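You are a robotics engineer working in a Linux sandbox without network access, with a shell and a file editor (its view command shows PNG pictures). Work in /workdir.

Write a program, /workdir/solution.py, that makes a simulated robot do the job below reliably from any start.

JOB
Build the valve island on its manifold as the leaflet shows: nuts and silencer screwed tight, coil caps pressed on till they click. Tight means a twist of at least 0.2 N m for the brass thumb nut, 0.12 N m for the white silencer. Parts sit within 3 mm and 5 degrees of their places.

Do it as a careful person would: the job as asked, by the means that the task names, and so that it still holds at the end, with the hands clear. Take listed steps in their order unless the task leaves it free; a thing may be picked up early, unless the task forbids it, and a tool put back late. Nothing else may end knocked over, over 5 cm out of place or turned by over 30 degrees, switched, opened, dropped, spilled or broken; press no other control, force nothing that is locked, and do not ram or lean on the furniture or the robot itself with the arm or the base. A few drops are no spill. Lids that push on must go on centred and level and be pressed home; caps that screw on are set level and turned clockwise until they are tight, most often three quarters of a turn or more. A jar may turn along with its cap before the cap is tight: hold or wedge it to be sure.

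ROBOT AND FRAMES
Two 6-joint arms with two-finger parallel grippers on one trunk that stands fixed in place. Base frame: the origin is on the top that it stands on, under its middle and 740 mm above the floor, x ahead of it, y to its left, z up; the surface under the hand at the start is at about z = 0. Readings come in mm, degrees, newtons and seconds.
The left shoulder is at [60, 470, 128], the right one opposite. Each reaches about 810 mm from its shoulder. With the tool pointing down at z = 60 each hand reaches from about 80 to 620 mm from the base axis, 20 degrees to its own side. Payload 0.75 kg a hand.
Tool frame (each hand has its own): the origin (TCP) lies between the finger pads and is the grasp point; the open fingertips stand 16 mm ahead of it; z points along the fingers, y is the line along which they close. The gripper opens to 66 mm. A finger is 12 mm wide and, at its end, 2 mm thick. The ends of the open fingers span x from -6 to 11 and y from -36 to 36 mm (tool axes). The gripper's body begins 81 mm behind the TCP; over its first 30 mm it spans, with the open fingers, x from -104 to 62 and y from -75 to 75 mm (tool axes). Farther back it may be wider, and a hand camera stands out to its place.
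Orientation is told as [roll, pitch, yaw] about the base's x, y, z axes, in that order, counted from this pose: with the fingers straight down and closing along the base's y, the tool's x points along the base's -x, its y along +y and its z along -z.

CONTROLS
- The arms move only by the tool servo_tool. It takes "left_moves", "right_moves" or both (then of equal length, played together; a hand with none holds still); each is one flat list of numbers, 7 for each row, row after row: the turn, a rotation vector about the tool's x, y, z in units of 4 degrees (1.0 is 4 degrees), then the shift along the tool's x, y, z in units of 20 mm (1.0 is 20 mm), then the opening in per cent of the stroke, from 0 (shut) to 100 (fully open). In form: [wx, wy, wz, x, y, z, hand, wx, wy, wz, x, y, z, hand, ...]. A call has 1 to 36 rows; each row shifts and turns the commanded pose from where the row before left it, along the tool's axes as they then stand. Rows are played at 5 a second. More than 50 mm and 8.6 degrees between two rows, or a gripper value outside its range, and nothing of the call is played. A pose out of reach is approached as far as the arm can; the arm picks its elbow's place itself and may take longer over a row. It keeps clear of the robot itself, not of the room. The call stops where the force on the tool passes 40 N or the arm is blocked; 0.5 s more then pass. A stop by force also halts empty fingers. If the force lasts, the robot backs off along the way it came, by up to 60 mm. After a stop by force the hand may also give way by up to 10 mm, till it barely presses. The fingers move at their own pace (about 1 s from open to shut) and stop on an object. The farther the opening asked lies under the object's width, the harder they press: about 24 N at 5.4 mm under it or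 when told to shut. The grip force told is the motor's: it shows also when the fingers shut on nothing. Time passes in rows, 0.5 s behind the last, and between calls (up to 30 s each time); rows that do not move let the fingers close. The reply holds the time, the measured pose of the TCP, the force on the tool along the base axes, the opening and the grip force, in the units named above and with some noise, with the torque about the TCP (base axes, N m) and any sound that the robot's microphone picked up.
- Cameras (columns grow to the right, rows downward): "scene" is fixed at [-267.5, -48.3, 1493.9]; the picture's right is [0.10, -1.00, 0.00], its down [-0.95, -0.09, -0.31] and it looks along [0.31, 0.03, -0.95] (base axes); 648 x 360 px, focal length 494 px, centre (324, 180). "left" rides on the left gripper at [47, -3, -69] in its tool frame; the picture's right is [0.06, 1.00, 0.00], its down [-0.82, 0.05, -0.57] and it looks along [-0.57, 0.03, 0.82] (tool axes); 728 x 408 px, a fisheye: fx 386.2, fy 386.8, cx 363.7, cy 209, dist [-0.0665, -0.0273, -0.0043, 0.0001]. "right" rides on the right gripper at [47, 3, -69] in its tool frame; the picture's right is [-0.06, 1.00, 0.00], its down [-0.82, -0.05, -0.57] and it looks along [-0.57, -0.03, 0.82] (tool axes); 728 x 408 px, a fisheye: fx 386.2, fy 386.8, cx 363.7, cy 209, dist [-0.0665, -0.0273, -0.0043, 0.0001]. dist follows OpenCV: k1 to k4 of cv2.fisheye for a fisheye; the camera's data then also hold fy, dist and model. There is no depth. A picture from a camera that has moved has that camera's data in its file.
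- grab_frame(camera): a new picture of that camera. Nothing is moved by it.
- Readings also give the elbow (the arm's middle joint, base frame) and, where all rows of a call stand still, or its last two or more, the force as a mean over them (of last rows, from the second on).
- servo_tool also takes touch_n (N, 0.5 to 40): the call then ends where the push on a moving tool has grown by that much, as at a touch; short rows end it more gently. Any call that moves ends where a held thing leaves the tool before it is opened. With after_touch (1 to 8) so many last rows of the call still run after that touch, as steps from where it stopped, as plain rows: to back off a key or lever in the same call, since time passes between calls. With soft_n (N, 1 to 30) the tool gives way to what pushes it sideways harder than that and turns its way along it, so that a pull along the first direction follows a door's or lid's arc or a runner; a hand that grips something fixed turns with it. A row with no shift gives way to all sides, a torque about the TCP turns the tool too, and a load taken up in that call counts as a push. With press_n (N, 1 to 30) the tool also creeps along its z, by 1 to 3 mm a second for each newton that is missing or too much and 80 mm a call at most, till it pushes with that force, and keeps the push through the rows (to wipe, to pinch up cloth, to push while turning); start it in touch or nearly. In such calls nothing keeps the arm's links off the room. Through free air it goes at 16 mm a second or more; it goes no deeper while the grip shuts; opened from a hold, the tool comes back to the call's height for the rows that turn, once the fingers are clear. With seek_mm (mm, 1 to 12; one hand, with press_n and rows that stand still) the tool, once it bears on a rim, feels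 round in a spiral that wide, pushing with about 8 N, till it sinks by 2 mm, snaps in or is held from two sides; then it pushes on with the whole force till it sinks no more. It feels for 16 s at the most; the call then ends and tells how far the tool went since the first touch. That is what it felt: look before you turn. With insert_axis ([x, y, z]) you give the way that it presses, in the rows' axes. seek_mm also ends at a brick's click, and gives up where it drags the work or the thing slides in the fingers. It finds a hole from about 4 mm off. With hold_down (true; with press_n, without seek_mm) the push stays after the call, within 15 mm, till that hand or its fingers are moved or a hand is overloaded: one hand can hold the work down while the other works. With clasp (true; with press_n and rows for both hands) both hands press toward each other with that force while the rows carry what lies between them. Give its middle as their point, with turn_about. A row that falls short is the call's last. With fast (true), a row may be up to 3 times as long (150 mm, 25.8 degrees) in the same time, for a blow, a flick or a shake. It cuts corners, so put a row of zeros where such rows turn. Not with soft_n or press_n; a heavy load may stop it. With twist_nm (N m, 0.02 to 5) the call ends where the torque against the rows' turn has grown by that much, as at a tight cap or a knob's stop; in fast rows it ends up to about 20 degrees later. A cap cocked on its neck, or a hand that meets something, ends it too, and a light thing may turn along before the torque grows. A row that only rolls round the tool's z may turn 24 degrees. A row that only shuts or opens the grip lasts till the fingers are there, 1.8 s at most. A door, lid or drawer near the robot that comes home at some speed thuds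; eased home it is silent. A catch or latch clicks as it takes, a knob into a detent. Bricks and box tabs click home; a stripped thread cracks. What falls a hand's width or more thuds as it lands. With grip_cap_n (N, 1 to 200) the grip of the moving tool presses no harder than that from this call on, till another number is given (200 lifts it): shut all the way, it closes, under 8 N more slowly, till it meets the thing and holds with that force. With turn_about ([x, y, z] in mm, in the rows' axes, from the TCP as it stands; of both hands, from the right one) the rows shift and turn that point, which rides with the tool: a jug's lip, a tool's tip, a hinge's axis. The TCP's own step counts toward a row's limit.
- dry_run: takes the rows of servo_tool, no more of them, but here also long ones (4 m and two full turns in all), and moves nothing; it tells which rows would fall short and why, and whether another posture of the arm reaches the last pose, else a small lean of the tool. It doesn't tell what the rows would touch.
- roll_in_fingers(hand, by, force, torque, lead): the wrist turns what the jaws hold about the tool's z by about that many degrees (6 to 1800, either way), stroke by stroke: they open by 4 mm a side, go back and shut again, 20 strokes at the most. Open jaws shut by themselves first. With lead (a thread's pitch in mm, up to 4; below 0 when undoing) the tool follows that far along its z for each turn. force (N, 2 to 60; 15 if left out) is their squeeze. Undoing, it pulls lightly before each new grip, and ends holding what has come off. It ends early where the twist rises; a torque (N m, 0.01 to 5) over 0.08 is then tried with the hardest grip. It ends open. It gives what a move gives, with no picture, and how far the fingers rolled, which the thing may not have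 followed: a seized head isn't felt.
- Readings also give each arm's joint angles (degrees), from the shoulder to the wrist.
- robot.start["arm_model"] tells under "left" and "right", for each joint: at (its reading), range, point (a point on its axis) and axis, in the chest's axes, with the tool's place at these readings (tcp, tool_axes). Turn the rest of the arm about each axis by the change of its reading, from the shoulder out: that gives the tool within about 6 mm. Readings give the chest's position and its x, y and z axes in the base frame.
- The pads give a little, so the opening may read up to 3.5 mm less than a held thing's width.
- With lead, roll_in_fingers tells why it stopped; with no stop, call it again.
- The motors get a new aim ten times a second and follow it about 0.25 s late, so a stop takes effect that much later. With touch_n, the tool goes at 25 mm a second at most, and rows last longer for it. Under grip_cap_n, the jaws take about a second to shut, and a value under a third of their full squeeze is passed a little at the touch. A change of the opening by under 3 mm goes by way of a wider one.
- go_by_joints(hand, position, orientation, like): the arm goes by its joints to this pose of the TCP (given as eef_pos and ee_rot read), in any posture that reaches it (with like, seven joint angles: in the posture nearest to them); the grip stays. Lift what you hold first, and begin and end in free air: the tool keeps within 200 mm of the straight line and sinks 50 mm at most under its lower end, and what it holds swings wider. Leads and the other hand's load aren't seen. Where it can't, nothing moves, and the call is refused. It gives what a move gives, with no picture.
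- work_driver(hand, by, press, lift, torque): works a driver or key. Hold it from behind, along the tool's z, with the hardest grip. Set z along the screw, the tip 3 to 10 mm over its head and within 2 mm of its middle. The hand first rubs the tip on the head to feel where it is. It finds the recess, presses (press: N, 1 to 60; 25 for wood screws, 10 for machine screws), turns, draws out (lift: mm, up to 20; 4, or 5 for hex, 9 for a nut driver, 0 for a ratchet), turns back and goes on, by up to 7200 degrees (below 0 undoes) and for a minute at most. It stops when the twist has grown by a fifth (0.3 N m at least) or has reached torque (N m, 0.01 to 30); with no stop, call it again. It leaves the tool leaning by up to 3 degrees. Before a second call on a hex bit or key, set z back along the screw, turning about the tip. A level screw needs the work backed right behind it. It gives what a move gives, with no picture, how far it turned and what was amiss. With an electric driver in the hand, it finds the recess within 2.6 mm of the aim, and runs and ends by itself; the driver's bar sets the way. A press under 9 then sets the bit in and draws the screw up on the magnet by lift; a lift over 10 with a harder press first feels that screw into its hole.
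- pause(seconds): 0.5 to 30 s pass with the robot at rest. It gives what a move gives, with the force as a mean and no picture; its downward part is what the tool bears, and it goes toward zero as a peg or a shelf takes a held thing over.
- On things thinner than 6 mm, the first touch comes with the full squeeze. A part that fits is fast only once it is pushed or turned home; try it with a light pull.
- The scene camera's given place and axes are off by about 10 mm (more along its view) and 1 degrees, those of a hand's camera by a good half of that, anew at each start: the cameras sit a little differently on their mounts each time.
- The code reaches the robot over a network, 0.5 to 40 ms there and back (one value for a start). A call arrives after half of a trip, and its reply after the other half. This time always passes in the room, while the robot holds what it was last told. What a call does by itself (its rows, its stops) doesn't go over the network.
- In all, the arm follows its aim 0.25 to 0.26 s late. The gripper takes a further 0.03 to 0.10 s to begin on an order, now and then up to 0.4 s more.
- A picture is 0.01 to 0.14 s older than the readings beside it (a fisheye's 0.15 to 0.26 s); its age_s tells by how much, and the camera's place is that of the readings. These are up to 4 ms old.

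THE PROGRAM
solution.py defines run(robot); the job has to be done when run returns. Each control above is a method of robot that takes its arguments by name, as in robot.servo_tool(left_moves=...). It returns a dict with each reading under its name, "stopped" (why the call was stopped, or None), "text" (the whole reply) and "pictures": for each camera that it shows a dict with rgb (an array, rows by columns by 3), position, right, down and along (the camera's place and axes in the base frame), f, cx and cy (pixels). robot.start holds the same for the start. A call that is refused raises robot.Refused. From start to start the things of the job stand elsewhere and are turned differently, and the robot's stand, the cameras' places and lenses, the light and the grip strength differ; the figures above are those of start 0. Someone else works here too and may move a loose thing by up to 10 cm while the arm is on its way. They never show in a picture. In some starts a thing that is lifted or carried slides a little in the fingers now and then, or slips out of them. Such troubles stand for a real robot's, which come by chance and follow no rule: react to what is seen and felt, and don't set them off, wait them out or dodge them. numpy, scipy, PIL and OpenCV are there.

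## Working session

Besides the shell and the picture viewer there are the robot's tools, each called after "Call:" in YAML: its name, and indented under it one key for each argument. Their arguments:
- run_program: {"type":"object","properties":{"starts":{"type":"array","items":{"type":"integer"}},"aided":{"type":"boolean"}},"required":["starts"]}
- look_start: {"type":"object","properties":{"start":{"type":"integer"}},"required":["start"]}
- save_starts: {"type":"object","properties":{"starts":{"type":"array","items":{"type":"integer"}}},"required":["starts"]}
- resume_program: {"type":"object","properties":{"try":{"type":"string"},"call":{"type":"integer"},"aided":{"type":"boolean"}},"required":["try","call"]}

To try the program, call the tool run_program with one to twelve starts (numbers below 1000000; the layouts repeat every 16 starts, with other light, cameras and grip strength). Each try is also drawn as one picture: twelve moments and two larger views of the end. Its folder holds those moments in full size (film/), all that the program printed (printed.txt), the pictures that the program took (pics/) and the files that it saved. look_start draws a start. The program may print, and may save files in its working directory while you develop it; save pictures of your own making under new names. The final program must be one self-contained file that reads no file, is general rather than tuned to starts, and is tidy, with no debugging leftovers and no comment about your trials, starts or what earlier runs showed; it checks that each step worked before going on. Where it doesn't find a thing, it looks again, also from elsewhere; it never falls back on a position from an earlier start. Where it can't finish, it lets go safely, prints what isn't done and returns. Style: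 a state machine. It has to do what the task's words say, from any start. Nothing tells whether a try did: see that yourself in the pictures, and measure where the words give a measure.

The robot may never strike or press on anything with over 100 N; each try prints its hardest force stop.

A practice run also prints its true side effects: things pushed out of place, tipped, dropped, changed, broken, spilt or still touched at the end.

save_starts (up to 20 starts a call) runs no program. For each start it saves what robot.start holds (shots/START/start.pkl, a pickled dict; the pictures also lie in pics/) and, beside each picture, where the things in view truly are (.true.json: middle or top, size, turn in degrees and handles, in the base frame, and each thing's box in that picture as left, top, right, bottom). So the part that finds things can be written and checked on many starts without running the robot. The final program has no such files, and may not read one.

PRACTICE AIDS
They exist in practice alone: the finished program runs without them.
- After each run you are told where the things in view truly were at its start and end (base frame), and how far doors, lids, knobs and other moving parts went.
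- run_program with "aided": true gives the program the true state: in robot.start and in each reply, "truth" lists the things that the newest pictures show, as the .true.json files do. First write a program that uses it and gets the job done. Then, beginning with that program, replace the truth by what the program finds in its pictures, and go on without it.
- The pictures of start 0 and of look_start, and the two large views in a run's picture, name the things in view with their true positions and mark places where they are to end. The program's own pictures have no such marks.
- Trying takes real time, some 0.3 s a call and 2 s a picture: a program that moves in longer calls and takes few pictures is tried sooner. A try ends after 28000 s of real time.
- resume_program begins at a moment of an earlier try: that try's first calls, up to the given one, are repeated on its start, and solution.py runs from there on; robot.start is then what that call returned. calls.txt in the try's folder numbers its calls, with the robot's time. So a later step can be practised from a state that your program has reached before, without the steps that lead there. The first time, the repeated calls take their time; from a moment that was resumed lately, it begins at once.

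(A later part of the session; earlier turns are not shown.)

```bash
cd /workdir; ls -R runs/003_start0; head -c 5000 runs/003_start0/printed.txt; cat runs/003_start0/calls.txt | head -8
```

```text
runs/003_start0:
calls.txt
film
film.png
pics
printed.txt
solution.py

runs/003_start0/film:
00_0s.png
01_0s.png
02_5s.png
03_5s.png
04_10s.png
05_10s.png
06_17s.png
07_17s.png
08_22s.png
09_22s.png
10_24s.png
11_24s.png

runs/003_start0/pics:
000_left.json
000_left.png
000_right.json
000_right.png
000_scene.json
000_scene.png
020_right.json
020_right.png
025_right.json
025_right.png
028_right.json
028_right.png
031_right.json
031_right.png
034_right.json
034_right.png
038_right.json
038_right.png
041_right.json
041_right.png
/workdir/runs/003_start0 True 2 ['stopped', 'text', 't', 'left_eef_pos', 'left_ee_rot', 'left_force', 'left_ft_torque', 'left_width', 'left_grasp_force', 'left_joint angles', 'left_elbow', 'right_eef_pos', 'right_ee_rot', 'right_force', 'right_ft_torque', 'right_width', 'right_grasp_force', 'right_joint angles', 'right_elbow', 'chest position', 'chest axes', 'truth', 'pictures', 'arm_model'] ['Refused', '__class__', '__delattr__', '__dict__', '__dir__', '__doc__', '__eq__', '__firstlineno__', '__format__', '__ge__', '__getattr__', '__getattribute__', '__getstate__', '__gt__', '__hash__', '__init__', '__init_subclass__', '__le__', '__lt__', '__module__', '__ne__', '__new__', '__reduce__', '__reduce_ex__', '__repr__', '__setattr__', '__sizeof__', '__static_attributes__', '__str__', '__subclasshook__', '__weakref__', '_answer', '_n', 'start']
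   real 0.52 None None 0.8 [258.7, -128.3, 293.7] [-0.8, 0.5, 0.3] [1.8, 1.3, 0.2] 65.8
   real 0.57 None None 1.5 [258.6, -128.3, 293.6] [-0.8, 0.5, 0.3] [0.8, 1.7, 1.4] 65.8
   real 0.59 None None 2.2 [258.6, -128.3, 293.6] [-0.8, 0.5, 0.3] [-0.2, 0.4, 1.9] 65.8
t: 2.2
left_eef_pos: [311.4, 166.3, 269.6]
left_ee_rot: [0.7, 0.6, -0.2]
left_force: [-0.4, 0.5, -0.8]
left_mean force: [-0.68, 1.07, -0.69]
left_ft_torque: [0.01, -0.08, 0.01]
left_width: 66.0
left_grasp_force: 0.1
left_joint angles: [50.3, 8.3, 0.0, 71.6, 0.0, 101.1, 50.1]
left_elbow: [127.0, 389.5, 415.3]
right_eef_pos: [258.6, -128.3, 293.6]
right_ee_rot: [-0.8, 0.5, 0.3]
right_force: [-0.2, 0.4, 1.9]
right_mean force: [0.61, 1.46, 1.02]
right_ft_torque: [-0.05, -0.03, -0.04]
right_width: 65.8
right_grasp_force: 0.1
right_joint angles: [59.8, 9.7, 0.0, 64.9, 0.1, 106.3, 59.5]
right_elbow: [116.6, -376.0, 413.2]
right joints allow a turn about the tool's z of: [110.0, -230.0]
chest position: [0.0, -0.1, 128.1]
chest axes: [[1.0, 0.0, 0.0], [0.0, 1.0, 0.0], [0.0, 0.0, 1.0]]
   real 0.63 None None 3.0 [259.8, -126.3, 282.3] [-0.9, 0.6, 0.3] [4.0, 6.3, 3.5] 65.8
   real 0.61 None None 3.7 [260.1, -125.7, 270.0] [-1.3, 0.8, 0.3] [5.2, 7.5, 4.3] 65.8
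   real 0.51 None None 4.4 [259.4, -126.9, 260.0] [-1.3, 0.8, 0.3] [3.8, 6.2, 2.7] 65.8
   real 0.44 None None 5.1 [259.4, -127.1, 260.0] [-1.3, 0.8, 0.3] [3.2, 4.5, 1.9] 65.8
   real 0.59 None None 5.9 [259.3, -127.1, 260.1] [-1.2, 0.8, 0.3] [1.2, 1.5, 0.2] 65.8
   real 0.57 None None 6.6 [259.3, -127.1, 260.3] [-1.2, 0.8, 0.3] [-0.8, -3.4, -3.5] 65.8
   real 0.51 None None 7.3 [259.5, -126.6, 261.3] [-1.1, 0.7, 0.3] [-1.0, -3.0, -4.1] 65.8
   real 0.52 None None 8.0 [258.3, -125.9, 262.0] [-1.0, 0.6, 0.2] [-1.7, -4.7, -3.8] 65.8
   real 0.55 None None 8.8 [258.3, -125.9, 262.1] [-1.0, 0.6, 0.2] [-2.5, -4.1, -4.2] 65.8
   real 0.58 None None 9.5 [258.3, -125.9, 262.2] [-1.0, 0.6, 0.3] [0.9, 0.3, -0.3] 65.8
   real 0.62 None None 10.2 [258.3, -125.9, 262.2] [-1.0, 0.6, 0.2] [1.4, 2.9, 1.9] 65.8
   real 0.73 None None 10.9 [258.8, -126.2, 262.2] [-1.0, 0.6, 0.2] [3.4, 5.1, 3.1] 65.8
   real 0.56 None None 11.7 [258.7, -126.4, 261.5] [-1.0, 0.7, 0.2] [3.1, 6.8, 3.7] 65.8
   real 1.01 None None 13.2 [258.8, -126.5, 261.6] [-1.0, 0.7, 0.2] [3.8, 6.0, 3.6] 65.8
taken 1.478017807006836
   real 0.98 None None 15.0 [258.7, -126.6, 261.5] [-1.0, 0.7, 0.2] [3.5, 5.9, 2.2] 65.8
every row is in reach
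[400, -120, 230] [0, -10, 0]
   real 1.29 None None 16.6 [398.0, -123.3, 232.4] [0.3, -9.7, -0.4] [-3.0, -4.1, -2.2] 65.8
taken 1.5970966815948486
right hand would fall short: row 4 (row 4: the arm is stretched; short by 22.0 mm and 0.0 degrees; no clear posture reaches the last pose from here; it does with the tool turned by [29.0, 0.0, 6.0] degrees about the base axes)
[400, -20, 230] [0, -10, 0]
   real 1.02 None None 18.1 [400.9, -40.7, 230.6] [0.2, -10.1, 0.3] [-2.2, -2.3, -1.0] 65.8
taken 1.4178450107574463
right hand would fall short: row 1, 2, 3, 4 (row 1: the arm is stretched; short by 25.0 mm and 0.0 degrees; no clear posture reaches the last pose from here)
[400, 60, 230] [0, -10, 0]
   real 0.57 None None 18.9 [400.9, -40.7, 230.5] [0.2, -10.1, 0.3] [-2.4, -3.5, 0.0] 65.8
taken 1.3753581047058105
every row is in reach
[400, -100, 130] [0, -10, 0]
   real 0.91 None None 20.5 [400.3, -97.5, 119.7] [-0.8, -9.5, 0.2] [6.5, 7.5, -0.5] 65.8
taken 1.5353636741638184
right hand would fall short: row 5 (row 5: the arm is stretched; short by 13.0 mm and 0.0 degrees; no clear posture reaches the last pose from here; it does with the tool turned by [29.0, 0.0, 6.0] degrees about the base axes)
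[400, 30, 130] [0, -10, 0]
   real 1.20 None None 22.1 [399.6, 14.3, 141.2] [0.9, -10.7, 0.0] [-0.5, -1.8, 1.6] 65.8
taken 1.5534300804138184
every row is in reach
[250, -40, 130] [0, 0, 0]
   real 1.50 None None 24.0 [251.9, -40.7, 121.0] [-1.4, -0.2, 0.0] [4.1, 9.1, 0.2] 65.8
taken 1.452603816986084
1 0.8 s servo_tool
2 1.5 s servo_tool
3 2.2 s servo_tool
4 3.0 s servo_tool
5 3.7 s servo_tool
6 4.4 s servo_tool
7 5.1 s servo_tool
8 5.9 s servo_tool
```

```bash
cd /workdir; python3 - <<'E'
import cv2,numpy as np
def L(n): return cv2.resize(cv2.rotate(cv2.imread(f'runs/003_start0/pics/{n}_right.png'),cv2.ROTATE_180),None,fx=2,fy=2,interpolation=cv2.INTER_CUBIC)
cv2.imwrite('v/a.png',np.vstack([L('028'),L('034')]))
cv2.imwrite('v/b.png',np.vstack([L('038'),L('041')]))
E
```

```text
(no output)
```

View /workdir/v/a.png

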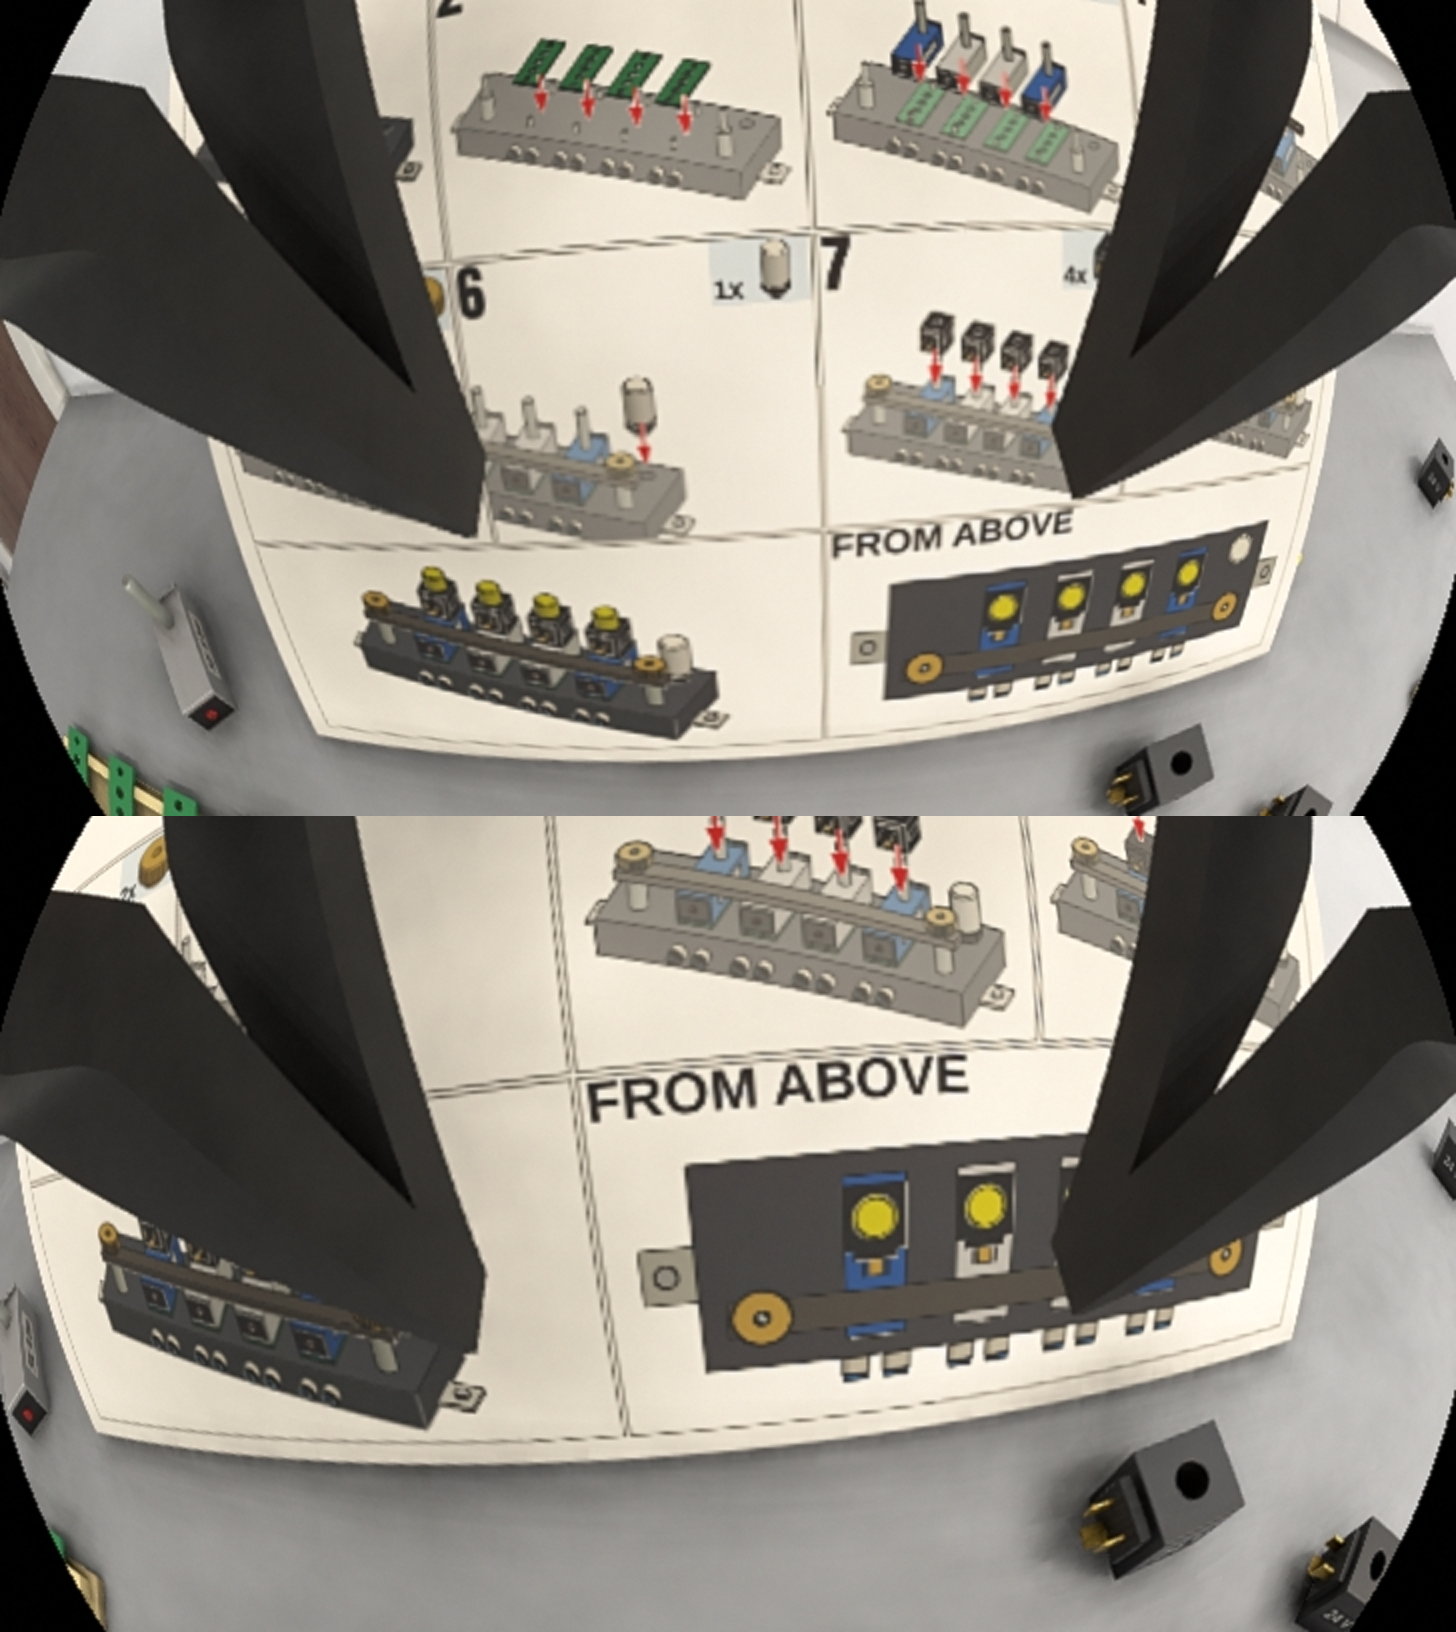

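View /workdir/v/b.png

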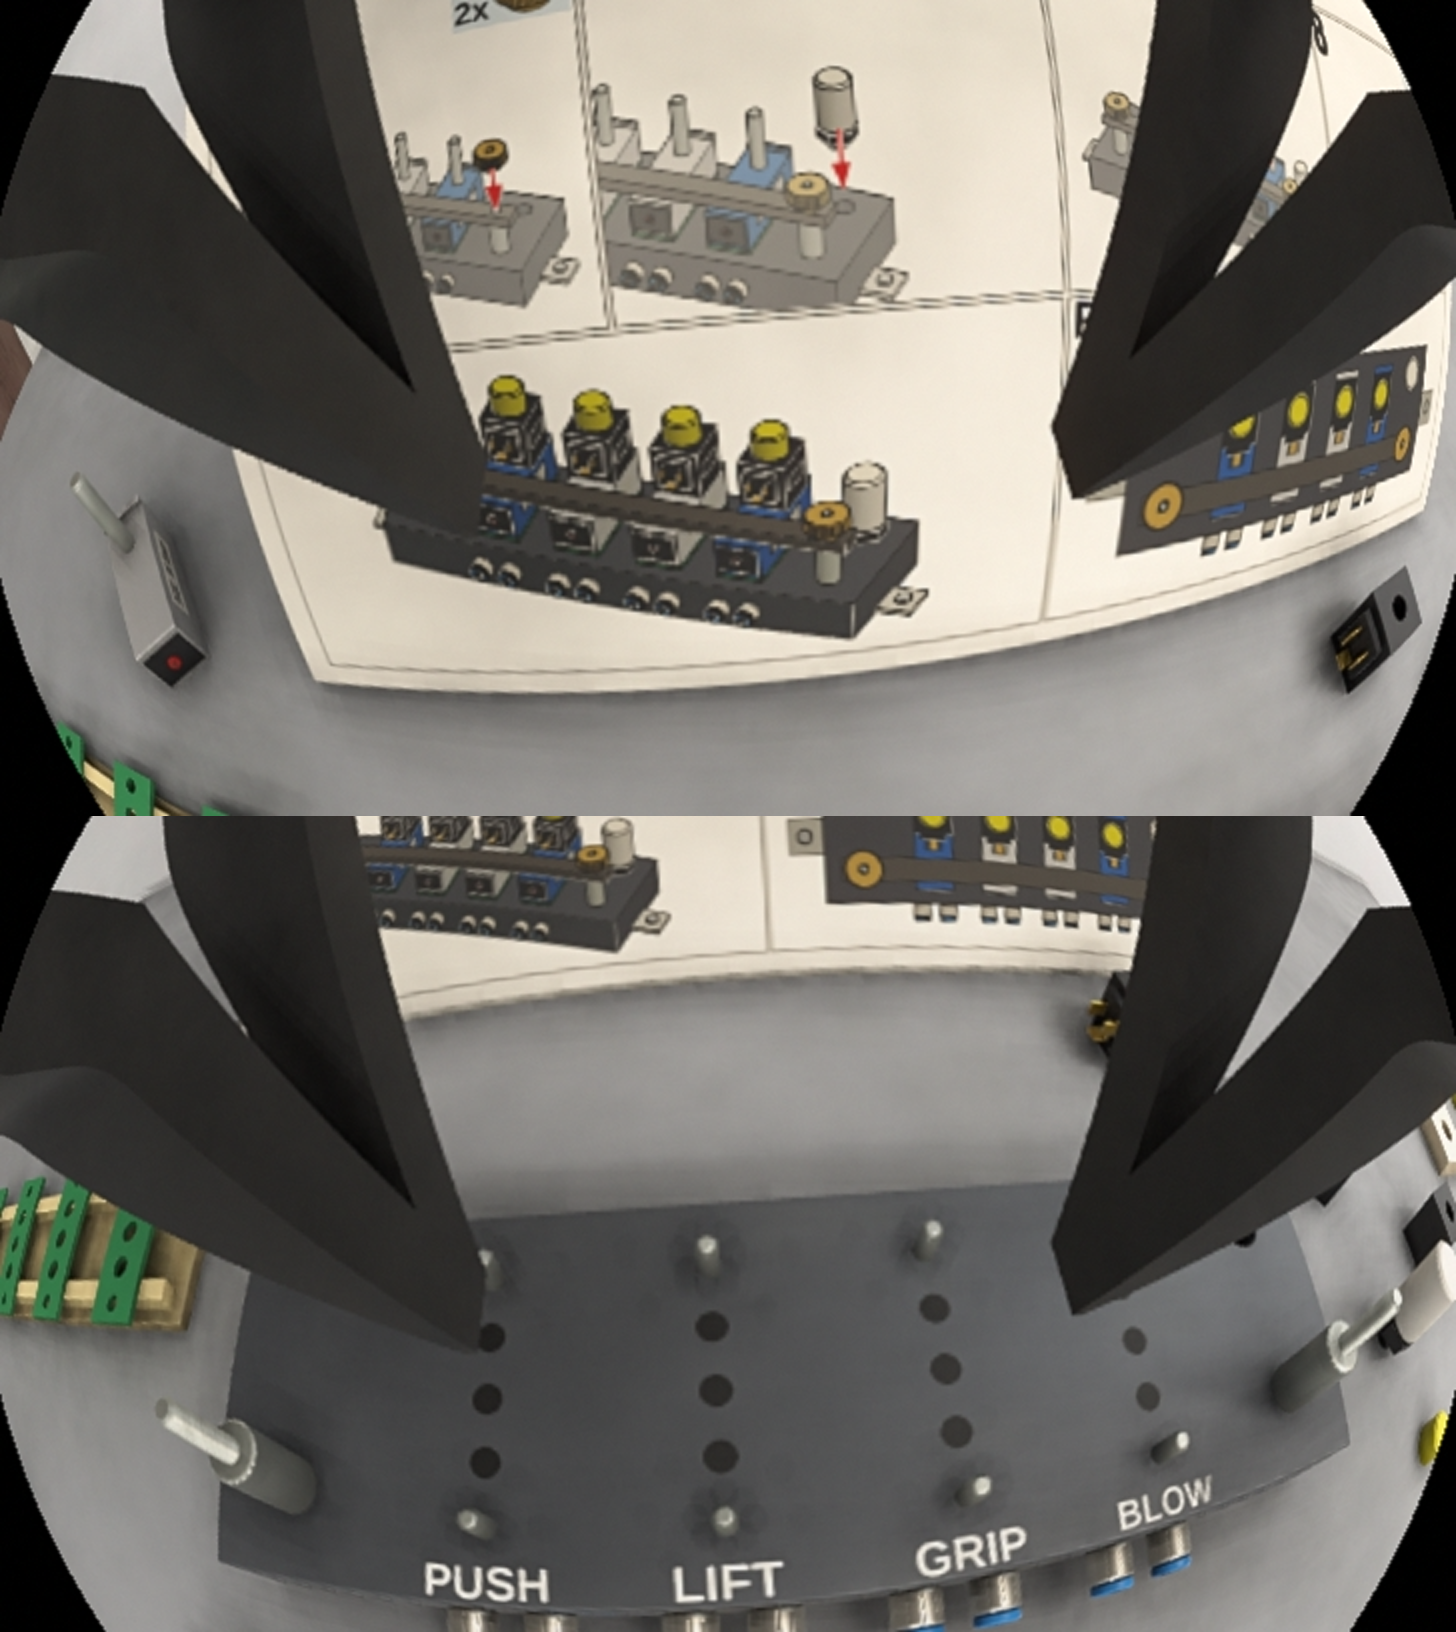

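```bash
cd /workdir; cat > lib0.py <<'E'
import numpy as np, time, pickle
from scipy.spatial.transform import Rotation as Rot
R0=np.diag([-1.,1,-1])
SH={'left':np.array([60,470,128.]),'right':np.array([60,-470,128.])}
L1=305.86; B1=np.radians(11.227); L2=300.; L3=199.7
def rx(a): c,s=np.cos(a),np.sin(a); return np.array([[1,0,0],[0,c,-s],[0,s,c]])
def ry(a): c,s=np.cos(a),np.sin(a); return np.array([[c,0,s],[0,1,0],[-s,0,c]])
def rz(a): c,s=np.cos(a),np.sin(a); return np.array([[c,-s,0],[s,c,0],[0,0,1]])
RT=np.array([[0,0,1.],[0,1,0],[-1,0,0]])
def fk(h,q):
    A=rz(q[0]); E=SH[h]+A@ry(q[1]+B1)@[0,0,L1]; F=A@ry(q[1]+q[2]-np.pi/2); W=E+F[:,0]*L2
    R=F@rx(q[3])@ry(q[4])@rx(q[5])@RT
    T=np.eye(4);T[:3,:3]=R;T[:3,3]=W+R[:,2]*L3;return T
def ik(h,T):
    W=T[:3,3]-T[:3,2]*L3-SH[h]; q1=np.arctan2(W[1],W[0]); r=np.hypot(W[0],W[1]); D=np.hypot(r,W[2])
    if D>L1+L2: return None
    a=np.arccos((L1**2+D*D-L2**2)/(2*L1*D)); b=np.arccos((L1**2+L2**2-D*D)/(2*L1*L2))
    q2=np.arctan2(r,W[2])-a-B1; q3=np.pi-b+B1
    M=(rz(q1)@ry(q2+q3-np.pi/2)).T@T[:3,:3]@RT.T
    return np.array([q1,q2,q3,np.arctan2(M[1,0],-M[2,0]),np.arccos(M[0,0]),np.arctan2(M[0,1],M[0,2])])
def pose(r,h):
    T=np.eye(4); T[:3,3]=r[h+'_eef_pos']; T[:3,:3]=Rot.from_euler('xyz',r[h+'_ee_rot'],degrees=True).as_matrix()@R0; return T
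def mk(p,rpy):
    T=np.eye(4); T[:3,3]=p; T[:3,:3]=Rot.from_euler('xyz',rpy,degrees=True).as_matrix()@R0; return T
def rpy(T): return Rot.from_matrix(T[:3,:3]@R0).as_euler('xyz',degrees=True)
def rows(A,B,g,mm=40,deg=8):
    rv=Rot.from_matrix(A[:3,:3].T@B[:3,:3]).as_rotvec(); d=B[:3,3]-A[:3,3]
    n=int(max(1,np.ceil(np.linalg.norm(d)/mm),np.ceil(np.degrees(np.linalg.norm(rv))/deg)))
    out=[];R=A[:3,:3]
    for i in range(n):
        out+=list(np.degrees(rv)/n/4)+list(R.T@d/n/20)+[g]
        R=R@Rot.from_rotvec(rv/n).as_matrix()
    return [float(x) for x in out]
class Rig:
    def __init__(s,robot):
        s.robot=robot; s.r=robot.start; s.cmd={h:pose(s.r,h) for h in SH}; s.g={'left':100,'right':100}; s.log=[]
    def rec(s,r,tag,h):
        s.r=r; s.log.append(dict(tag=tag,h=h,cmd={k:v.copy() for k,v in s.cmd.items()},r={k:v for k,v in r.items() if k!='pictures'})); return r
    def jump(s,h,T):
        s.cmd[h]=T.copy(); return s.rec(s.robot.go_by_joints(hand=h,position=[float(x) for x in T[:3,3]],orientation=[float(x) for x in rpy(T)]),'jump',h)
    def go(s,tag='',kw={},**T):
        R={h:rows(s.cmd[h],T[h],s.g[h]) for h in T}; n=max(map(len,R.values()))
        for h in R:
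            R[h]+=[0,0,0,0,0,0,s.g[h]]*((n-len(R[h]))//7); s.cmd[h]=T[h].copy()
        return s.rec(s.robot.servo_tool(**{h+'_moves':R[h] for h in R},**kw),tag,list(T))
    def pic(s,h,tag=''):
        r=s.robot.grab_frame(camera=h); p=r['pictures'][h]; s.log.append(dict(tag='pic',note=tag,h=h,pic=p,cmd={k:v.copy() for k,v in s.cmd.items()},r={k:v for k,v in s.r.items() if k!='pictures'},keys={k:v for k,v in r.items() if k!='pictures'})); return p
    def save(s): pickle.dump(s.log,open('log.pkl','wb'))
E
python3 - <<'E'
from lib0 import *
for i in (0,6):
  s=pickle.load(open(f'shots/{i}/start.pkl','rb'))
  for h in SH:
    m=s['arm_model'][h];q=np.radians([m['at'][k] for k in (0,1,3,4,5,6)])*([-1,1,1,-1,1,-1] if h=='left' else 1)
    T=fk(h,q);print(T[:3,3]-[0,0,128],m['tcp'],np.abs(T[:3,:3].T-m['tool_axes']).max(),np.degrees(ik(h,pose(s,h))).round(2),m['at'])
E
cat > solution.py <<'E'
import sys; sys.path.insert(0,'/workdir')
from lib0 import *
def run(robot):
    t0=time.time(); print('begin',t0)
    g=Rig(robot); rng=np.random.default_rng(1)
    base={'left':mk([300,130,130],[0,0,0]),'right':mk([300,-300,110],[0,0,0])}
    for h in SH: print(g.jump(h,base[h])['text'])
    g.go('still',**base)
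    q0={h:ik(h,base[h]) for h in SH}
    for amp in [0.3,0.6,1.0,1.5,2.0,2.5,2.2,1.9,1.6,1.3,1.0,0.7,0.4,0,-.5,-1,-1.5,-2,-1.7,-1.4,-1.1,-0.8,-0.5,0,0.5,1,1.1,1.2,1.3,1.4,1.5]:
        g.go('sweep',**{h:fk(h,q0[h]+np.radians(amp)*np.array([1,1,-1,1,1,1])) for h in SH})
    for k in range(25):
        T={}
        for h,sg in (('left',1),('right',-1)):
            while True:
                t=mk([rng.uniform(180,400),sg*rng.uniform(110,300),rng.uniform(120,200)],[rng.uniform(-10,10),rng.uniform(-15,10),rng.uniform(-40,40)])
                if ik(h,t) is not None: break
            T[h]=t
        g.go('rand',**T)
        g.go('still',**T)
    g.save(); print('end',time.time(),time.time()-t0)
E
```

```text
[311.48362624 166.4944739  141.58395404] [311.5, 166.5, 141.6] 0.0008212942473144347 [-5.0410e+01  8.2200e+00  7.1650e+01  7.0000e-02  1.0099e+02 -5.0190e+01] [50.35, 8.26, 0.0, 71.58, 0.01, 101.07, 50.09]
[ 258.94126948 -128.18891628  165.68243175] [259.0, -128.2, 165.7] 0.0009141245751878102 [ 5.9840e+01  9.6900e+00  6.4910e+01 -6.0000e-02  1.0629e+02  5.9620e+01] [59.79, 9.75, 0.0, 64.83, 0.02, 106.34, 59.5]
[288.5892191  204.54692851 180.53145224] [288.7, 204.6, 180.5] 0.0009168892609652825 [-4.9230e+01  9.3000e-01  7.3400e+01 -6.0000e-02  1.0653e+02 -4.9140e+01] [49.24, 0.95, 0.0, 73.34, 0.05, 106.57, 49.09]
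[ 397.11327483 -470.69755056  175.27671492] [397.2, -470.7, 175.3] 0.0009320149815980824 [ -0.13  -2.01  77.93  -0.   104.88  -0.14] [-0.13, -1.96, 0.0, 77.86, 0.02, 104.99, -0.17]
```

Call:
run_program:
  starts: [0,1,2]

```text
start 0: the program ran to its end; ended at 89 s after 84 calls; force stops 0; side effects: none; picture: runs/004_start0/film.png
truly, at the start (base frame, mm): green seal plate middle [330.0, 339.0, 16.0], turned -90.0 degrees; blue valve middle [70.0, 313.0, 32.0], turned 109.0 degrees; black coil middle [291.0, -343.0, 15.0], turned 10.0 degrees; green seal plate middle [330.0, 283.0, 16.0], turned -90.0 degrees; silver valve middle [227.0, 413.0, 32.0], turned 80.0 degrees; black coil middle [493.0, -496.0, 15.0], turned -58.0 degrees; green seal plate middle [330.0, 227.0, 16.0], turned -90.0 degrees; silver valve middle [442.0, 239.0, 32.0], turned -48.0 degrees; black coil middle [389.0, -185.0, 15.0], turned -174.0 degrees; green seal plate middle [330.0, 171.0, 16.0], turned -90.0 degrees; blue valve middle [174.0, 288.0, 32.0], turned -130.0 degrees; black coil middle [339.0, -256.0, 15.0], turned 134.0 degrees; clamp bar middle [140.0, -10.0, 10.0], turned -112.0 degrees; yellow coil cap middle [44.0, -281.0, 7.0], turned -60.0 degrees; yellow coil cap middle [479.0, -297.0, 7.0], turned -78.0 degrees; yellow coil cap middle [204.0, -302.0, 7.0], turned 70.0 degrees
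truly, at the end (base frame, mm): green seal plate middle [330.0, 339.0, 16.0], turned -90.0 degrees; blue valve middle [70.0, 313.0, 32.0], turned 109.0 degrees; black coil middle [291.0, -343.0, 15.0], turned 10.0 degrees; green seal plate middle [330.0, 283.0, 16.0], turned -90.0 degrees; silver valve middle [227.0, 413.0, 32.0], turned 80.0 degrees; black coil middle [493.0, -496.0, 15.0], turned -58.0 degrees; green seal plate middle [330.0, 227.0, 16.0], turned -90.0 degrees; silver valve middle [442.0, 239.0, 32.0], turned -48.0 degrees; black coil middle [389.0, -185.0, 15.0], turned -174.0 degrees; green seal plate middle [330.0, 171.0, 16.0], turned -90.0 degrees; blue valve middle [174.0, 288.0, 32.0], turned -130.0 degrees; black coil middle [339.0, -256.0, 15.0], turned 134.0 degrees; clamp bar middle [140.0, -10.0, 10.0], turned -112.0 degrees; yellow coil cap middle [44.0, -281.0, 7.0], turned -60.0 degrees; yellow coil cap middle [479.0, -297.0, 7.0], turned -78.0 degrees; yellow coil cap middle [204.0, -302.0, 7.0], turned 70.0 degrees
begin 1797880254.826707
t: 1.3
left_eef_pos: [300.2, 131.5, 128.7]
left_ee_rot: [0.2, 0.2, -0.3]
left_force: [1.0, -1.0, 2.8]
left_ft_torque: [0.16, 0.08, -0.02]
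left_width: 66.0
left_grasp_force: 0.1
left_joint angles: [54.6, 13.2, 0.0, 91.9, 0.0, 75.2, 54.3]
left_elbow: [131.1, 365.8, 406.7]
right_eef_pos: [258.6, -128.3, 293.6]
right_ee_rot: [-0.8, 0.5, 0.3]
right_force: [1.0, 0.8, 0.7]
right_ft_torque: [-0.08, -0.03, -0.02]
right_width: 65.8
right_grasp_force: 0.0
right_joint angles: [59.8, 9.7, 0.0, 64.8, 0.1, 106.3, 59.5]
right_elbow: [116.6, -376.0, 413.2]
chest position: [0.0, -0.1, 128.1]
chest axes: [[1.0, 0.0, 0.0], [0.0, 1.0, 0.0], [0.0, 0.0, 1.0]]
t: 3.1
left_eef_pos: [300.0, 131.3, 128.1]
left_ee_rot: [0.2, 0.2, -0.3]
left_force: [-0.1, 0.2, 1.7]
left_ft_torque: [0.16, 0.06, 0.0]
left_width: 66.0
left_grasp_force: 0.1
left_joint angles: [54.7, 13.2, 0.0, 92.0, 0.0, 75.1, 54.3]
left_elbow: [130.7, 368.2, 404.8]
right_eef_pos: [299.5, -300.1, 104.8]
right_ee_rot: [-0.7, 1.0, 0.1]
right_force: [4.6, 3.8, 0.9]
right_ft_torque: [-0.08, 0.07, 0.0]
right_width: 65.8
right_grasp_force: 0.0
right_joint angles: [35.3, -6.2, 0.0, 121.5, 0.1, 66.0, 35.2]
right_elbow: [79.7, -457.3, 430.5]
chest position: [0.0, -0.1, 128.1]
chest axes: [[1.0, 0.0, 0.0], [0.0, 1.0, 0.0], [0.0, 0.0, 1.0]]
end 1797880314.9958262 60.16911959648132

start 1: the program ran to its end; ended at 88 s after 84 calls; force stops 0; side effects: none; picture: runs/004_start1/film.png
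truly, at the start (base frame, mm): green seal plate middle [430.0, 339.0, 16.0], turned -90.0 degrees; blue valve middle [264.0, 356.0, 32.0], turned 154.0 degrees; black coil middle [277.0, -204.0, 15.0], turned 93.0 degrees; green seal plate middle [430.0, 283.0, 16.0], turned -90.0 degrees; silver valve middle [266.0, 248.0, 32.0], turned -13.0 degrees; black coil middle [302.0, -155.0, 15.0], turned 81.0 degrees; green seal plate middle [430.0, 227.0, 16.0], turned -90.0 degrees; silver valve middle [451.0, -25.0, 32.0], turned -92.0 degrees; black coil middle [204.0, -296.0, 15.0], turned 175.0 degrees; green seal plate middle [429.0, 169.0, 16.0], turned -96.0 degrees; blue valve middle [551.0, 291.0, 32.0], turned 122.0 degrees; black coil middle [260.0, -390.0, 15.0], turned -68.0 degrees; clamp bar middle [213.0, -17.0, 4.0], turned -91.0 degrees; yellow coil cap middle [121.0, 7.0, 7.0], turned 137.0 degrees; yellow coil cap middle [164.0, -101.0, 7.0], turned -174.0 degrees; yellow coil cap middle [387.0, -354.0, 7.0], turned 4.0 degrees
truly, at the end (base frame, mm): green seal plate middle [430.0, 339.0, 16.0], turned -90.0 degrees; blue valve middle [264.0, 356.0, 32.0], turned 154.0 degrees; black coil middle [277.0, -204.0, 15.0], turned 93.0 degrees; green seal plate middle [430.0, 283.0, 16.0], turned -90.0 degrees; silver valve middle [266.0, 248.0, 32.0], turned -13.0 degrees; black coil middle [302.0, -155.0, 15.0], turned 81.0 degrees; green seal plate middle [430.0, 227.0, 16.0], turned -90.0 degrees; silver valve middle [451.0, -25.0, 32.0], turned -92.0 degrees; black coil middle [204.0, -296.0, 15.0], turned 175.0 degrees; green seal plate middle [429.0, 169.0, 16.0], turned -96.0 degrees; blue valve middle [551.0, 291.0, 32.0], turned 122.0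 degrees; black coil middle [260.0, -390.0, 15.0], turned -68.0 degrees; clamp bar middle [213.0, -17.0, 4.0], turned -91.0 degrees; yellow coil cap middle [121.0, 7.0, 7.0], turned 137.0 degrees; yellow coil cap middle [164.0, -101.0, 7.0], turned -174.0 degrees; yellow coil cap middle [387.0, -354.0, 7.0], turned 4.0 degrees
begin 1797880253.8748972
t: 1.4
left_eef_pos: [300.3, 131.3, 118.3]
left_ee_rot: [1.5, 1.1, -0.3]
left_force: [4.1, -6.2, 0.4]
left_ft_torque: [0.05, 0.13, 0.01]
left_width: 65.8
left_grasp_force: 0.1
left_joint angles: [54.6, 14.8, 0.0, 91.7, 0.1, 75.4, 54.2]
left_elbow: [140.5, 361.9, 404.5]
right_eef_pos: [325.5, -135.2, 245.7]
right_ee_rot: [-0.7, 0.6, 0.3]
right_force: [-2.0, -2.5, -2.1]
right_ft_torque: [0.17, -0.06, -0.02]
right_width: 66.2
right_grasp_force: 0.0
right_joint angles: [51.6, 14.6, 0.0, 67.3, 0.0, 99.0, 51.3]
right_elbow: [143.0, -367.2, 399.4]
chest position: [0.0, 0.0, 128.0]
chest axes: [[1.0, 0.0, 0.0], [0.0, 1.0, 0.0], [0.0, 0.0, 1.0]]
t: 3.2
left_eef_pos: [300.0, 131.5, 118.0]
left_ee_rot: [1.4, 1.1, -0.3]
left_force: [4.1, -5.7, 0.0]
left_ft_torque: [0.09, 0.15, 0.0]
left_width: 65.8
left_grasp_force: 0.1
left_joint angles: [54.6, 14.7, 0.0, 91.9, 0.1, 75.3, 54.2]
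left_elbow: [138.0, 359.5, 403.7]
right_eef_pos: [299.1, -299.5, 104.1]
right_ee_rot: [-0.9, 1.0, 0.0]
right_force: [5.0, 3.6, -0.5]
right_ft_torque: [-0.05, 0.11, -0.01]
right_width: 66.2
right_grasp_force: 0.2
right_joint angles: [35.5, -6.1, 0.0, 121.5, -0.1, 66.0, 35.5]
right_elbow: [81.7, -452.4, 432.2]
chest position: [0.0, 0.0, 128.0]
chest axes: [[1.0, 0.0, 0.0], [0.0, 1.0, 0.0], [0.0, 0.0, 1.0]]
end 1797880313.332239 59.45734238624573

start 2: the program ran to its end; ended at 89 s after 84 calls; force stops 0; side effects: none; picture: runs/004_start2/film.png
truly, at the start (base frame, mm): green seal plate middle [428.0, 386.0, 16.0], turned -89.0 degrees; blue valve middle [453.0, 495.0, 32.0], turned -131.0 degrees; black coil middle [303.0, -382.0, 15.0], turned -57.0 degrees; green seal plate middle [431.0, 329.0, 16.0], turned -90.0 degrees; silver valve middle [191.0, 391.0, 32.0], turned -59.0 degrees; black coil middle [413.0, -287.0, 15.0], turned 29.0 degrees; green seal plate middle [430.0, 272.0, 16.0], turned -86.0 degrees; silver valve middle [163.0, 182.0, 32.0], turned 83.0 degrees; black coil middle [110.0, -77.0, 15.0], turned -3.0 degrees; green seal plate middle [430.0, 221.0, 16.0], turned -90.0 degrees; blue valve middle [244.0, 291.0, 32.0], turned -47.0 degrees; black coil middle [557.0, -397.0, 15.0], turned 2.0 degrees; clamp bar middle [232.0, 14.0, 12.0], turned -88.0 degrees; yellow coil cap middle [231.0, -301.0, 7.0], turned -57.0 degrees; yellow coil cap middle [283.0, -141.0, 7.0], turned -69.0 degrees; yellow coil cap middle [388.0, -346.0, 7.0], turned 55.0 degrees
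truly, at the end (base frame, mm): green seal plate middle [428.0, 386.0, 16.0], turned -89.0 degrees; blue valve middle [453.0, 495.0, 32.0], turned -131.0 degrees; black coil middle [303.0, -382.0, 15.0], turned -57.0 degrees; green seal plate middle [431.0, 329.0, 16.0], turned -90.0 degrees; silver valve middle [191.0, 391.0, 32.0], turned -59.0 degrees; black coil middle [413.0, -287.0, 15.0], turned 29.0 degrees; green seal plate middle [430.0, 272.0, 16.0], turned -86.0 degrees; silver valve middle [163.0, 182.0, 32.0], turned 83.0 degrees; black coil middle [110.0, -77.0, 15.0], turned -3.0 degrees; green seal plate middle [430.0, 221.0, 16.0], turned -90.0 degrees; blue valve middle [244.0, 291.0, 32.0], turned -47.0 degrees; black coil middle [557.0, -397.0, 15.0], turned 2.0 degrees; clamp bar middle [232.0, 14.0, 12.0], turned -88.0 degrees; yellow coil cap middle [231.0, -301.0, 7.0], turned -57.0 degrees; yellow coil cap middle [283.0, -141.0, 7.0], turned -69.0 degrees; yellow coil cap middle [388.0, -346.0, 7.0], turned 55.0 degrees
begin 1797880251.6191163
t: 1.1
left_eef_pos: [298.8, 130.6, 127.8]
left_ee_rot: [0.2, 0.1, -0.3]
left_force: [1.1, -0.7, 1.5]
left_ft_torque: [0.08, -0.02, -0.01]
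left_width: 66.0
left_grasp_force: 0.1
left_joint angles: [54.9, 13.2, 0.0, 92.0, 0.0, 75.0, 54.5]
left_elbow: [130.9, 368.2, 407.7]
right_eef_pos: [287.5, -27.9, 243.1]
right_ee_rot: [-0.9, 0.5, 0.2]
right_force: [3.9, 5.8, 3.0]
right_ft_torque: [-0.11, 0.07, 0.03]
right_width: 65.9
right_grasp_force: 0.1
right_joint angles: [62.8, 34.2, 0.0, 36.3, 0.0, 110.5, 62.5]
right_elbow: [160.3, -276.0, 343.7]
chest position: [-0.0, -0.1, 127.9]
chest axes: [[1.0, 0.0, 0.0], [0.0, 1.0, 0.0], [0.0, 0.0, 1.0]]
t: 3.5
left_eef_pos: [299.0, 130.6, 127.1]
left_ee_rot: [0.2, 0.1, -0.3]
left_force: [0.4, -0.5, 1.1]
left_ft_torque: [0.08, 0.08, 0.02]
left_width: 66.0
left_grasp_force: 0.1
left_joint angles: [54.8, 13.3, 0.0, 92.1, 0.0, 74.9, 54.5]
left_elbow: [132.1, 365.2, 408.1]
right_eef_pos: [298.6, -300.1, 103.8]
right_ee_rot: [-0.8, 1.1, 0.1]
right_force: [3.8, 1.7, 0.0]
right_ft_torque: [-0.07, 0.14, -0.06]
right_width: 65.9
right_grasp_force: 0.0
right_joint angles: [35.5, -6.2, 0.0, 121.7, 0.0, 65.8, 35.3]
right_elbow: [82.2, -455.5, 434.9]
chest position: [-0.0, -0.1, 127.9]
chest axes: [[1.0, 0.0, 0.0], [0.0, 1.0, 0.0], [0.0, 0.0, 1.0]]
end 1797880309.3986378 57.77952194213867
```

```bash
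cd /workdir; cat > an1.py <<'E'
from lib0 import *
np.set_printoptions(precision=2,suppress=True,linewidth=200)
for st in (0,1):
  L=pickle.load(open(f'runs/004_start{st}/log.pkl','rb'))
  for h in ('left','right')[st:st+1]:
    sg=np.array([-1,1,1,-1,1,-1] if h=='left' else [1]*6)
    print(st,h)
    for e in L[2:34]:
        qc=np.degrees(ik(h,e['cmd'][h])); q=np.degrees(ik(h,pose(e['r'],h))); qr=np.array(e['r'][h+'_joint angles'])[[0,1,3,4,5,6]]*sg
        if e is L[2]: q0=qc
        print('%.1f'%(qc-q0)[0],(q-q0),(qr-q0)[3:],e['r'][h+'_force'])
E
python3 an1.py
```

```text
0 left
0.0 [ 0.13  0.07  0.31 -0.05 -0.11  0.45] [-0.   -0.05  0.48] [1.6, -0.6, 2.8]
0.3 [0.24 0.63 0.36 0.22 0.33 0.29] [0.2  0.35 0.28] [-3.1, 5.4, -2.5]
0.6 [0.53 0.73 0.25 0.28 0.43 0.56] [0.2  0.35 0.58] [-1.6, 4.3, -0.7]
1.0 [ 0.78  1.3  -0.14  1.01  0.86  0.83] [1.   0.85 0.88] [-3.2, 5.0, -1.6]
1.5 [ 1.49  1.56 -0.5   1.05  1.3   1.43] [1.   1.35 1.48] [-4.6, 5.6, -1.1]
2.0 [ 1.81  1.95 -0.7   1.76  1.48  1.97] [1.8  1.55 1.98] [-3.3, 5.8, -1.8]
2.5 [ 2.49  2.75 -1.56  2.08  2.19  2.59] [2.   2.25 2.58] [-4.1, 4.7, -1.7]
2.2 [ 2.35  2.8  -1.7   2.11  2.51  2.46] [2.   2.55 2.48] [-3.7, 5.3, -1.3]
1.9 [ 1.92  2.75 -1.68  2.1   1.9   2.1 ] [2.   1.95 2.08] [2.7, -2.1, 1.8]
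1.6 [ 1.77  2.74 -1.44  1.8   1.51  1.52] [1.8  1.65 1.58] [2.6, -4.3, 1.5]
1.3 [ 1.47  2.78 -1.39  1.57  1.48  1.39] [1.5  1.55 1.48] [3.5, -4.8, 0.4]
1.0 [ 1.25  2.61 -0.95  1.07  1.07  1.29] [1.   1.15 1.28] [4.3, -5.6, 0.6]
0.7 [ 0.8   2.48 -0.81  1.04  1.06  0.84] [1.   1.05 0.88] [4.8, -5.8, -0.1]
0.4 [ 0.58  2.18 -0.43  0.56  0.7   0.75] [0.5  0.75 0.78] [4.8, -6.4, 0.4]
0.0 [0.19 1.64 0.08 0.11 0.16 0.07] [0.1  0.15 0.08] [4.4, -6.4, 0.7]
-0.5 [-0.37  1.27  0.33 -0.29 -0.08 -0.38] [-0.3  -0.05 -0.32] [5.3, -5.8, 0.2]
-1.0 [-0.66  0.77  0.9  -0.99 -0.77 -0.39] [-1.   -0.75 -0.42] [4.3, -6.9, 0.6]
-1.5 [-1.37  0.04  1.6  -1.47 -1.42 -1.26] [-1.6  -1.35 -1.12] [4.8, -6.4, -0.1]
-2.0 [-1.88 -0.2   1.86 -1.88 -1.67 -1.65] [-1.9  -1.55 -1.62] [3.5, -5.1, 0.8]
-1.7 [-1.85 -0.2   1.84 -1.88 -1.65 -1.62] [-1.9  -1.65 -1.62] [3.4, -4.2, 0.5]
-1.4 [-1.55 -0.28  1.9  -1.56 -1.71 -1.52] [-1.6  -1.65 -1.42] [1.0, -2.8, -1.4]
-1.1 [-1.23 -0.24  1.8  -1.07 -1.11 -1.14] [-1.1  -1.15 -1.12] [-1.4, 2.7, -1.9]
-0.8 [-0.92 -0.21  1.75 -1.07 -1.09 -1.02] [-1.1  -1.05 -0.92] [-1.9, 3.0, -1.8]
-0.5 [-0.74 -0.24  1.62 -0.48 -0.82 -0.9 ] [-0.5  -0.75 -0.82] [-4.1, 5.2, -2.1]
0.0 [ 0.03  0.16  1.12 -0.38 -0.41  0.23] [-0.4  -0.35  0.28] [-3.8, 4.9, -1.4]
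0.5 [0.38 0.82 0.43 0.36 0.1  0.39] [0.3  0.15 0.58] [-2.4, 4.3, -1.3]
1.0 [ 1.08  1.41 -0.15  0.56  0.83  1.05] [0.6  0.85 1.08] [-3.3, 5.4, -1.2]
1.1 [ 1.13  1.42 -0.22  0.85  0.93  1.12] [0.8  0.95 1.18] [-3.8, 4.8, -0.2]
1.2 [ 1.1   1.49 -0.29  1.14  0.98  1.02] [1.1  1.05 1.18] [-3.5, 4.2, -0.9]
1.3 [ 1.18  1.7  -0.48  1.12  1.09  1.1 ] [1.1  1.05 1.18] [-3.3, 4.6, -1.0]
1.4 [ 1.37  1.57 -0.32  1.06  0.97  1.2 ] [1.1  1.05 1.18] [-2.2, 3.9, -0.9]
1.5 [ 1.45  1.82 -0.54  1.19  1.23  1.66] [1.2  1.25 1.78] [-4.6, 5.4, -0.7]
1 right
0.0 [ 0.27  1.19 -0.04 -0.17  0.19  0.23] [-0.1   0.2   0.19] [4.1, 3.8, 0.0]
0.3 [ 0.24  1.21 -0.04 -0.1   0.25  0.17] [-0.1   0.3   0.19] [1.2, 0.8, -1.8]
0.6 [0.41 1.15 0.   0.46 0.27 0.61] [0.4  0.4  0.59] [-0.2, -0.7, -0.6]
1.0 [ 0.75  1.14 -0.17  0.88  0.79  0.78] [0.9  0.7  0.79] [-4.1, -2.7, -1.6]
1.5 [ 1.26  1.36 -0.44  1.33  1.04  1.11] [1.4  1.1  0.99] [-4.0, -3.1, -1.0]
2.0 [ 1.78  2.2  -1.3   1.79  1.88  1.94] [1.8  1.9  1.79] [-3.4, -2.6, -1.1]
2.5 [ 2.2   2.51 -1.56  2.23  2.15  2.2 ] [2.3  2.1  2.09] [-3.7, -4.2, -1.4]
2.2 [ 2.16  2.56 -1.68  2.3   2.17  2.03] [2.3  2.2  1.99] [-3.2, -1.1, -1.2]
1.9 [ 2.09  2.57 -1.72  1.9   2.22  2.01] [1.9  2.2  1.99] [-0.7, -0.3, -1.7]
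1.6 [ 1.81  2.51 -1.58  1.63  1.84  1.93] [1.6  1.9  1.89] [3.4, 2.7, 0.2]
1.3 [ 1.33  2.54 -1.57  1.6   1.81  1.37] [1.6  1.8  1.39] [2.5, 3.3, 0.4]
1.0 [ 1.08  2.46 -1.2   1.16  1.32  1.29] [1.2  1.4  1.19] [4.6, 3.7, -0.6]
0.7 [ 0.88  2.13 -0.93  0.63  1.11  0.71] [0.7  1.1  0.69] [4.4, 3.3, 0.3]
0.4 [ 0.79  1.53 -0.33  0.29  0.34  0.86] [0.4  0.4  0.69] [3.9, 4.3, -0.1]
0.0 [0.28 1.23 0.   0.05 0.21 0.34] [0.1  0.2  0.19] [4.1, 2.6, -0.2]
-0.5 [-0.41  0.67  0.5  -0.14 -0.47 -0.75] [-0.1  -0.4  -0.81] [4.4, 3.0, 0.0]
-1.0 [-0.81  0.24  0.86 -0.88 -0.68 -0.93] [-0.9  -0.6  -0.91] [5.0, 4.1, -0.8]
-1.5 [-1.58 -0.2   1.25 -1.29 -1.   -1.42] [-1.3  -1.   -1.41] [5.6, 2.1, 0.2]
-2.0 [-1.97 -0.94  1.94 -1.59 -1.75 -2.27] [-1.6  -1.7  -2.31] [3.6, 2.6, -0.3]
-1.7 [-1.94 -0.95  1.96 -1.75 -1.77 -1.77] [-1.7  -1.8  -1.91] [1.4, 0.0, -1.0]
-1.4 [-1.49 -0.93  1.96 -1.75 -1.78 -1.32] [-1.7  -1.8  -1.41] [-1.7, -0.9, -0.5]
-1.1 [-1.42 -0.82  1.92 -1.26 -1.54 -1.27] [-1.2  -1.5  -1.41] [-2.6, -2.2, -0.6]
-0.8 [-0.84 -0.45  1.58 -0.86 -1.21 -0.87] [-0.8  -1.2  -1.01] [-3.0, -1.6, -1.9]
-0.5 [-0.59 -0.22  1.21 -0.76 -0.76 -0.66] [-0.7  -0.8  -0.81] [-3.5, -3.2, -1.6]
0.0 [-0.29  0.07  1.   -0.26 -0.54 -0.18] [-0.2  -0.5  -0.31] [-3.4, -2.6, -0.8]
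0.5 [0.28 0.78 0.15 0.23 0.39 0.18] [0.2  0.5  0.09] [-4.0, -2.5, -2.4]
1.0 [ 0.86  1.2  -0.17  0.67  0.63  1.07] [0.7  0.7  0.89] [-2.5, -2.5, -1.0]
1.1 [ 1.02  1.31 -0.43  0.96  0.96  1.22] [1.   1.   1.09] [-4.4, -2.7, -0.7]
1.2 [ 1.03  1.29 -0.45  1.11  1.02  1.17] [1.2  1.1  1.09] [-3.3, -1.1, -1.0]
1.3 [ 1.23  1.3  -0.49  1.11  1.05  1.17] [1.2  1.1  1.09] [-2.6, -1.9, -1.1]
1.4 [ 1.42  1.3  -0.49  1.12  1.04  1.36] [1.2  1.1  1.29] [-2.5, -2.6, -0.3]
1.5 [ 1.54  1.65 -0.77  1.48  1.24  1.44] [1.5  1.3  1.29] [-3.0, -2.5, -0.5]
```

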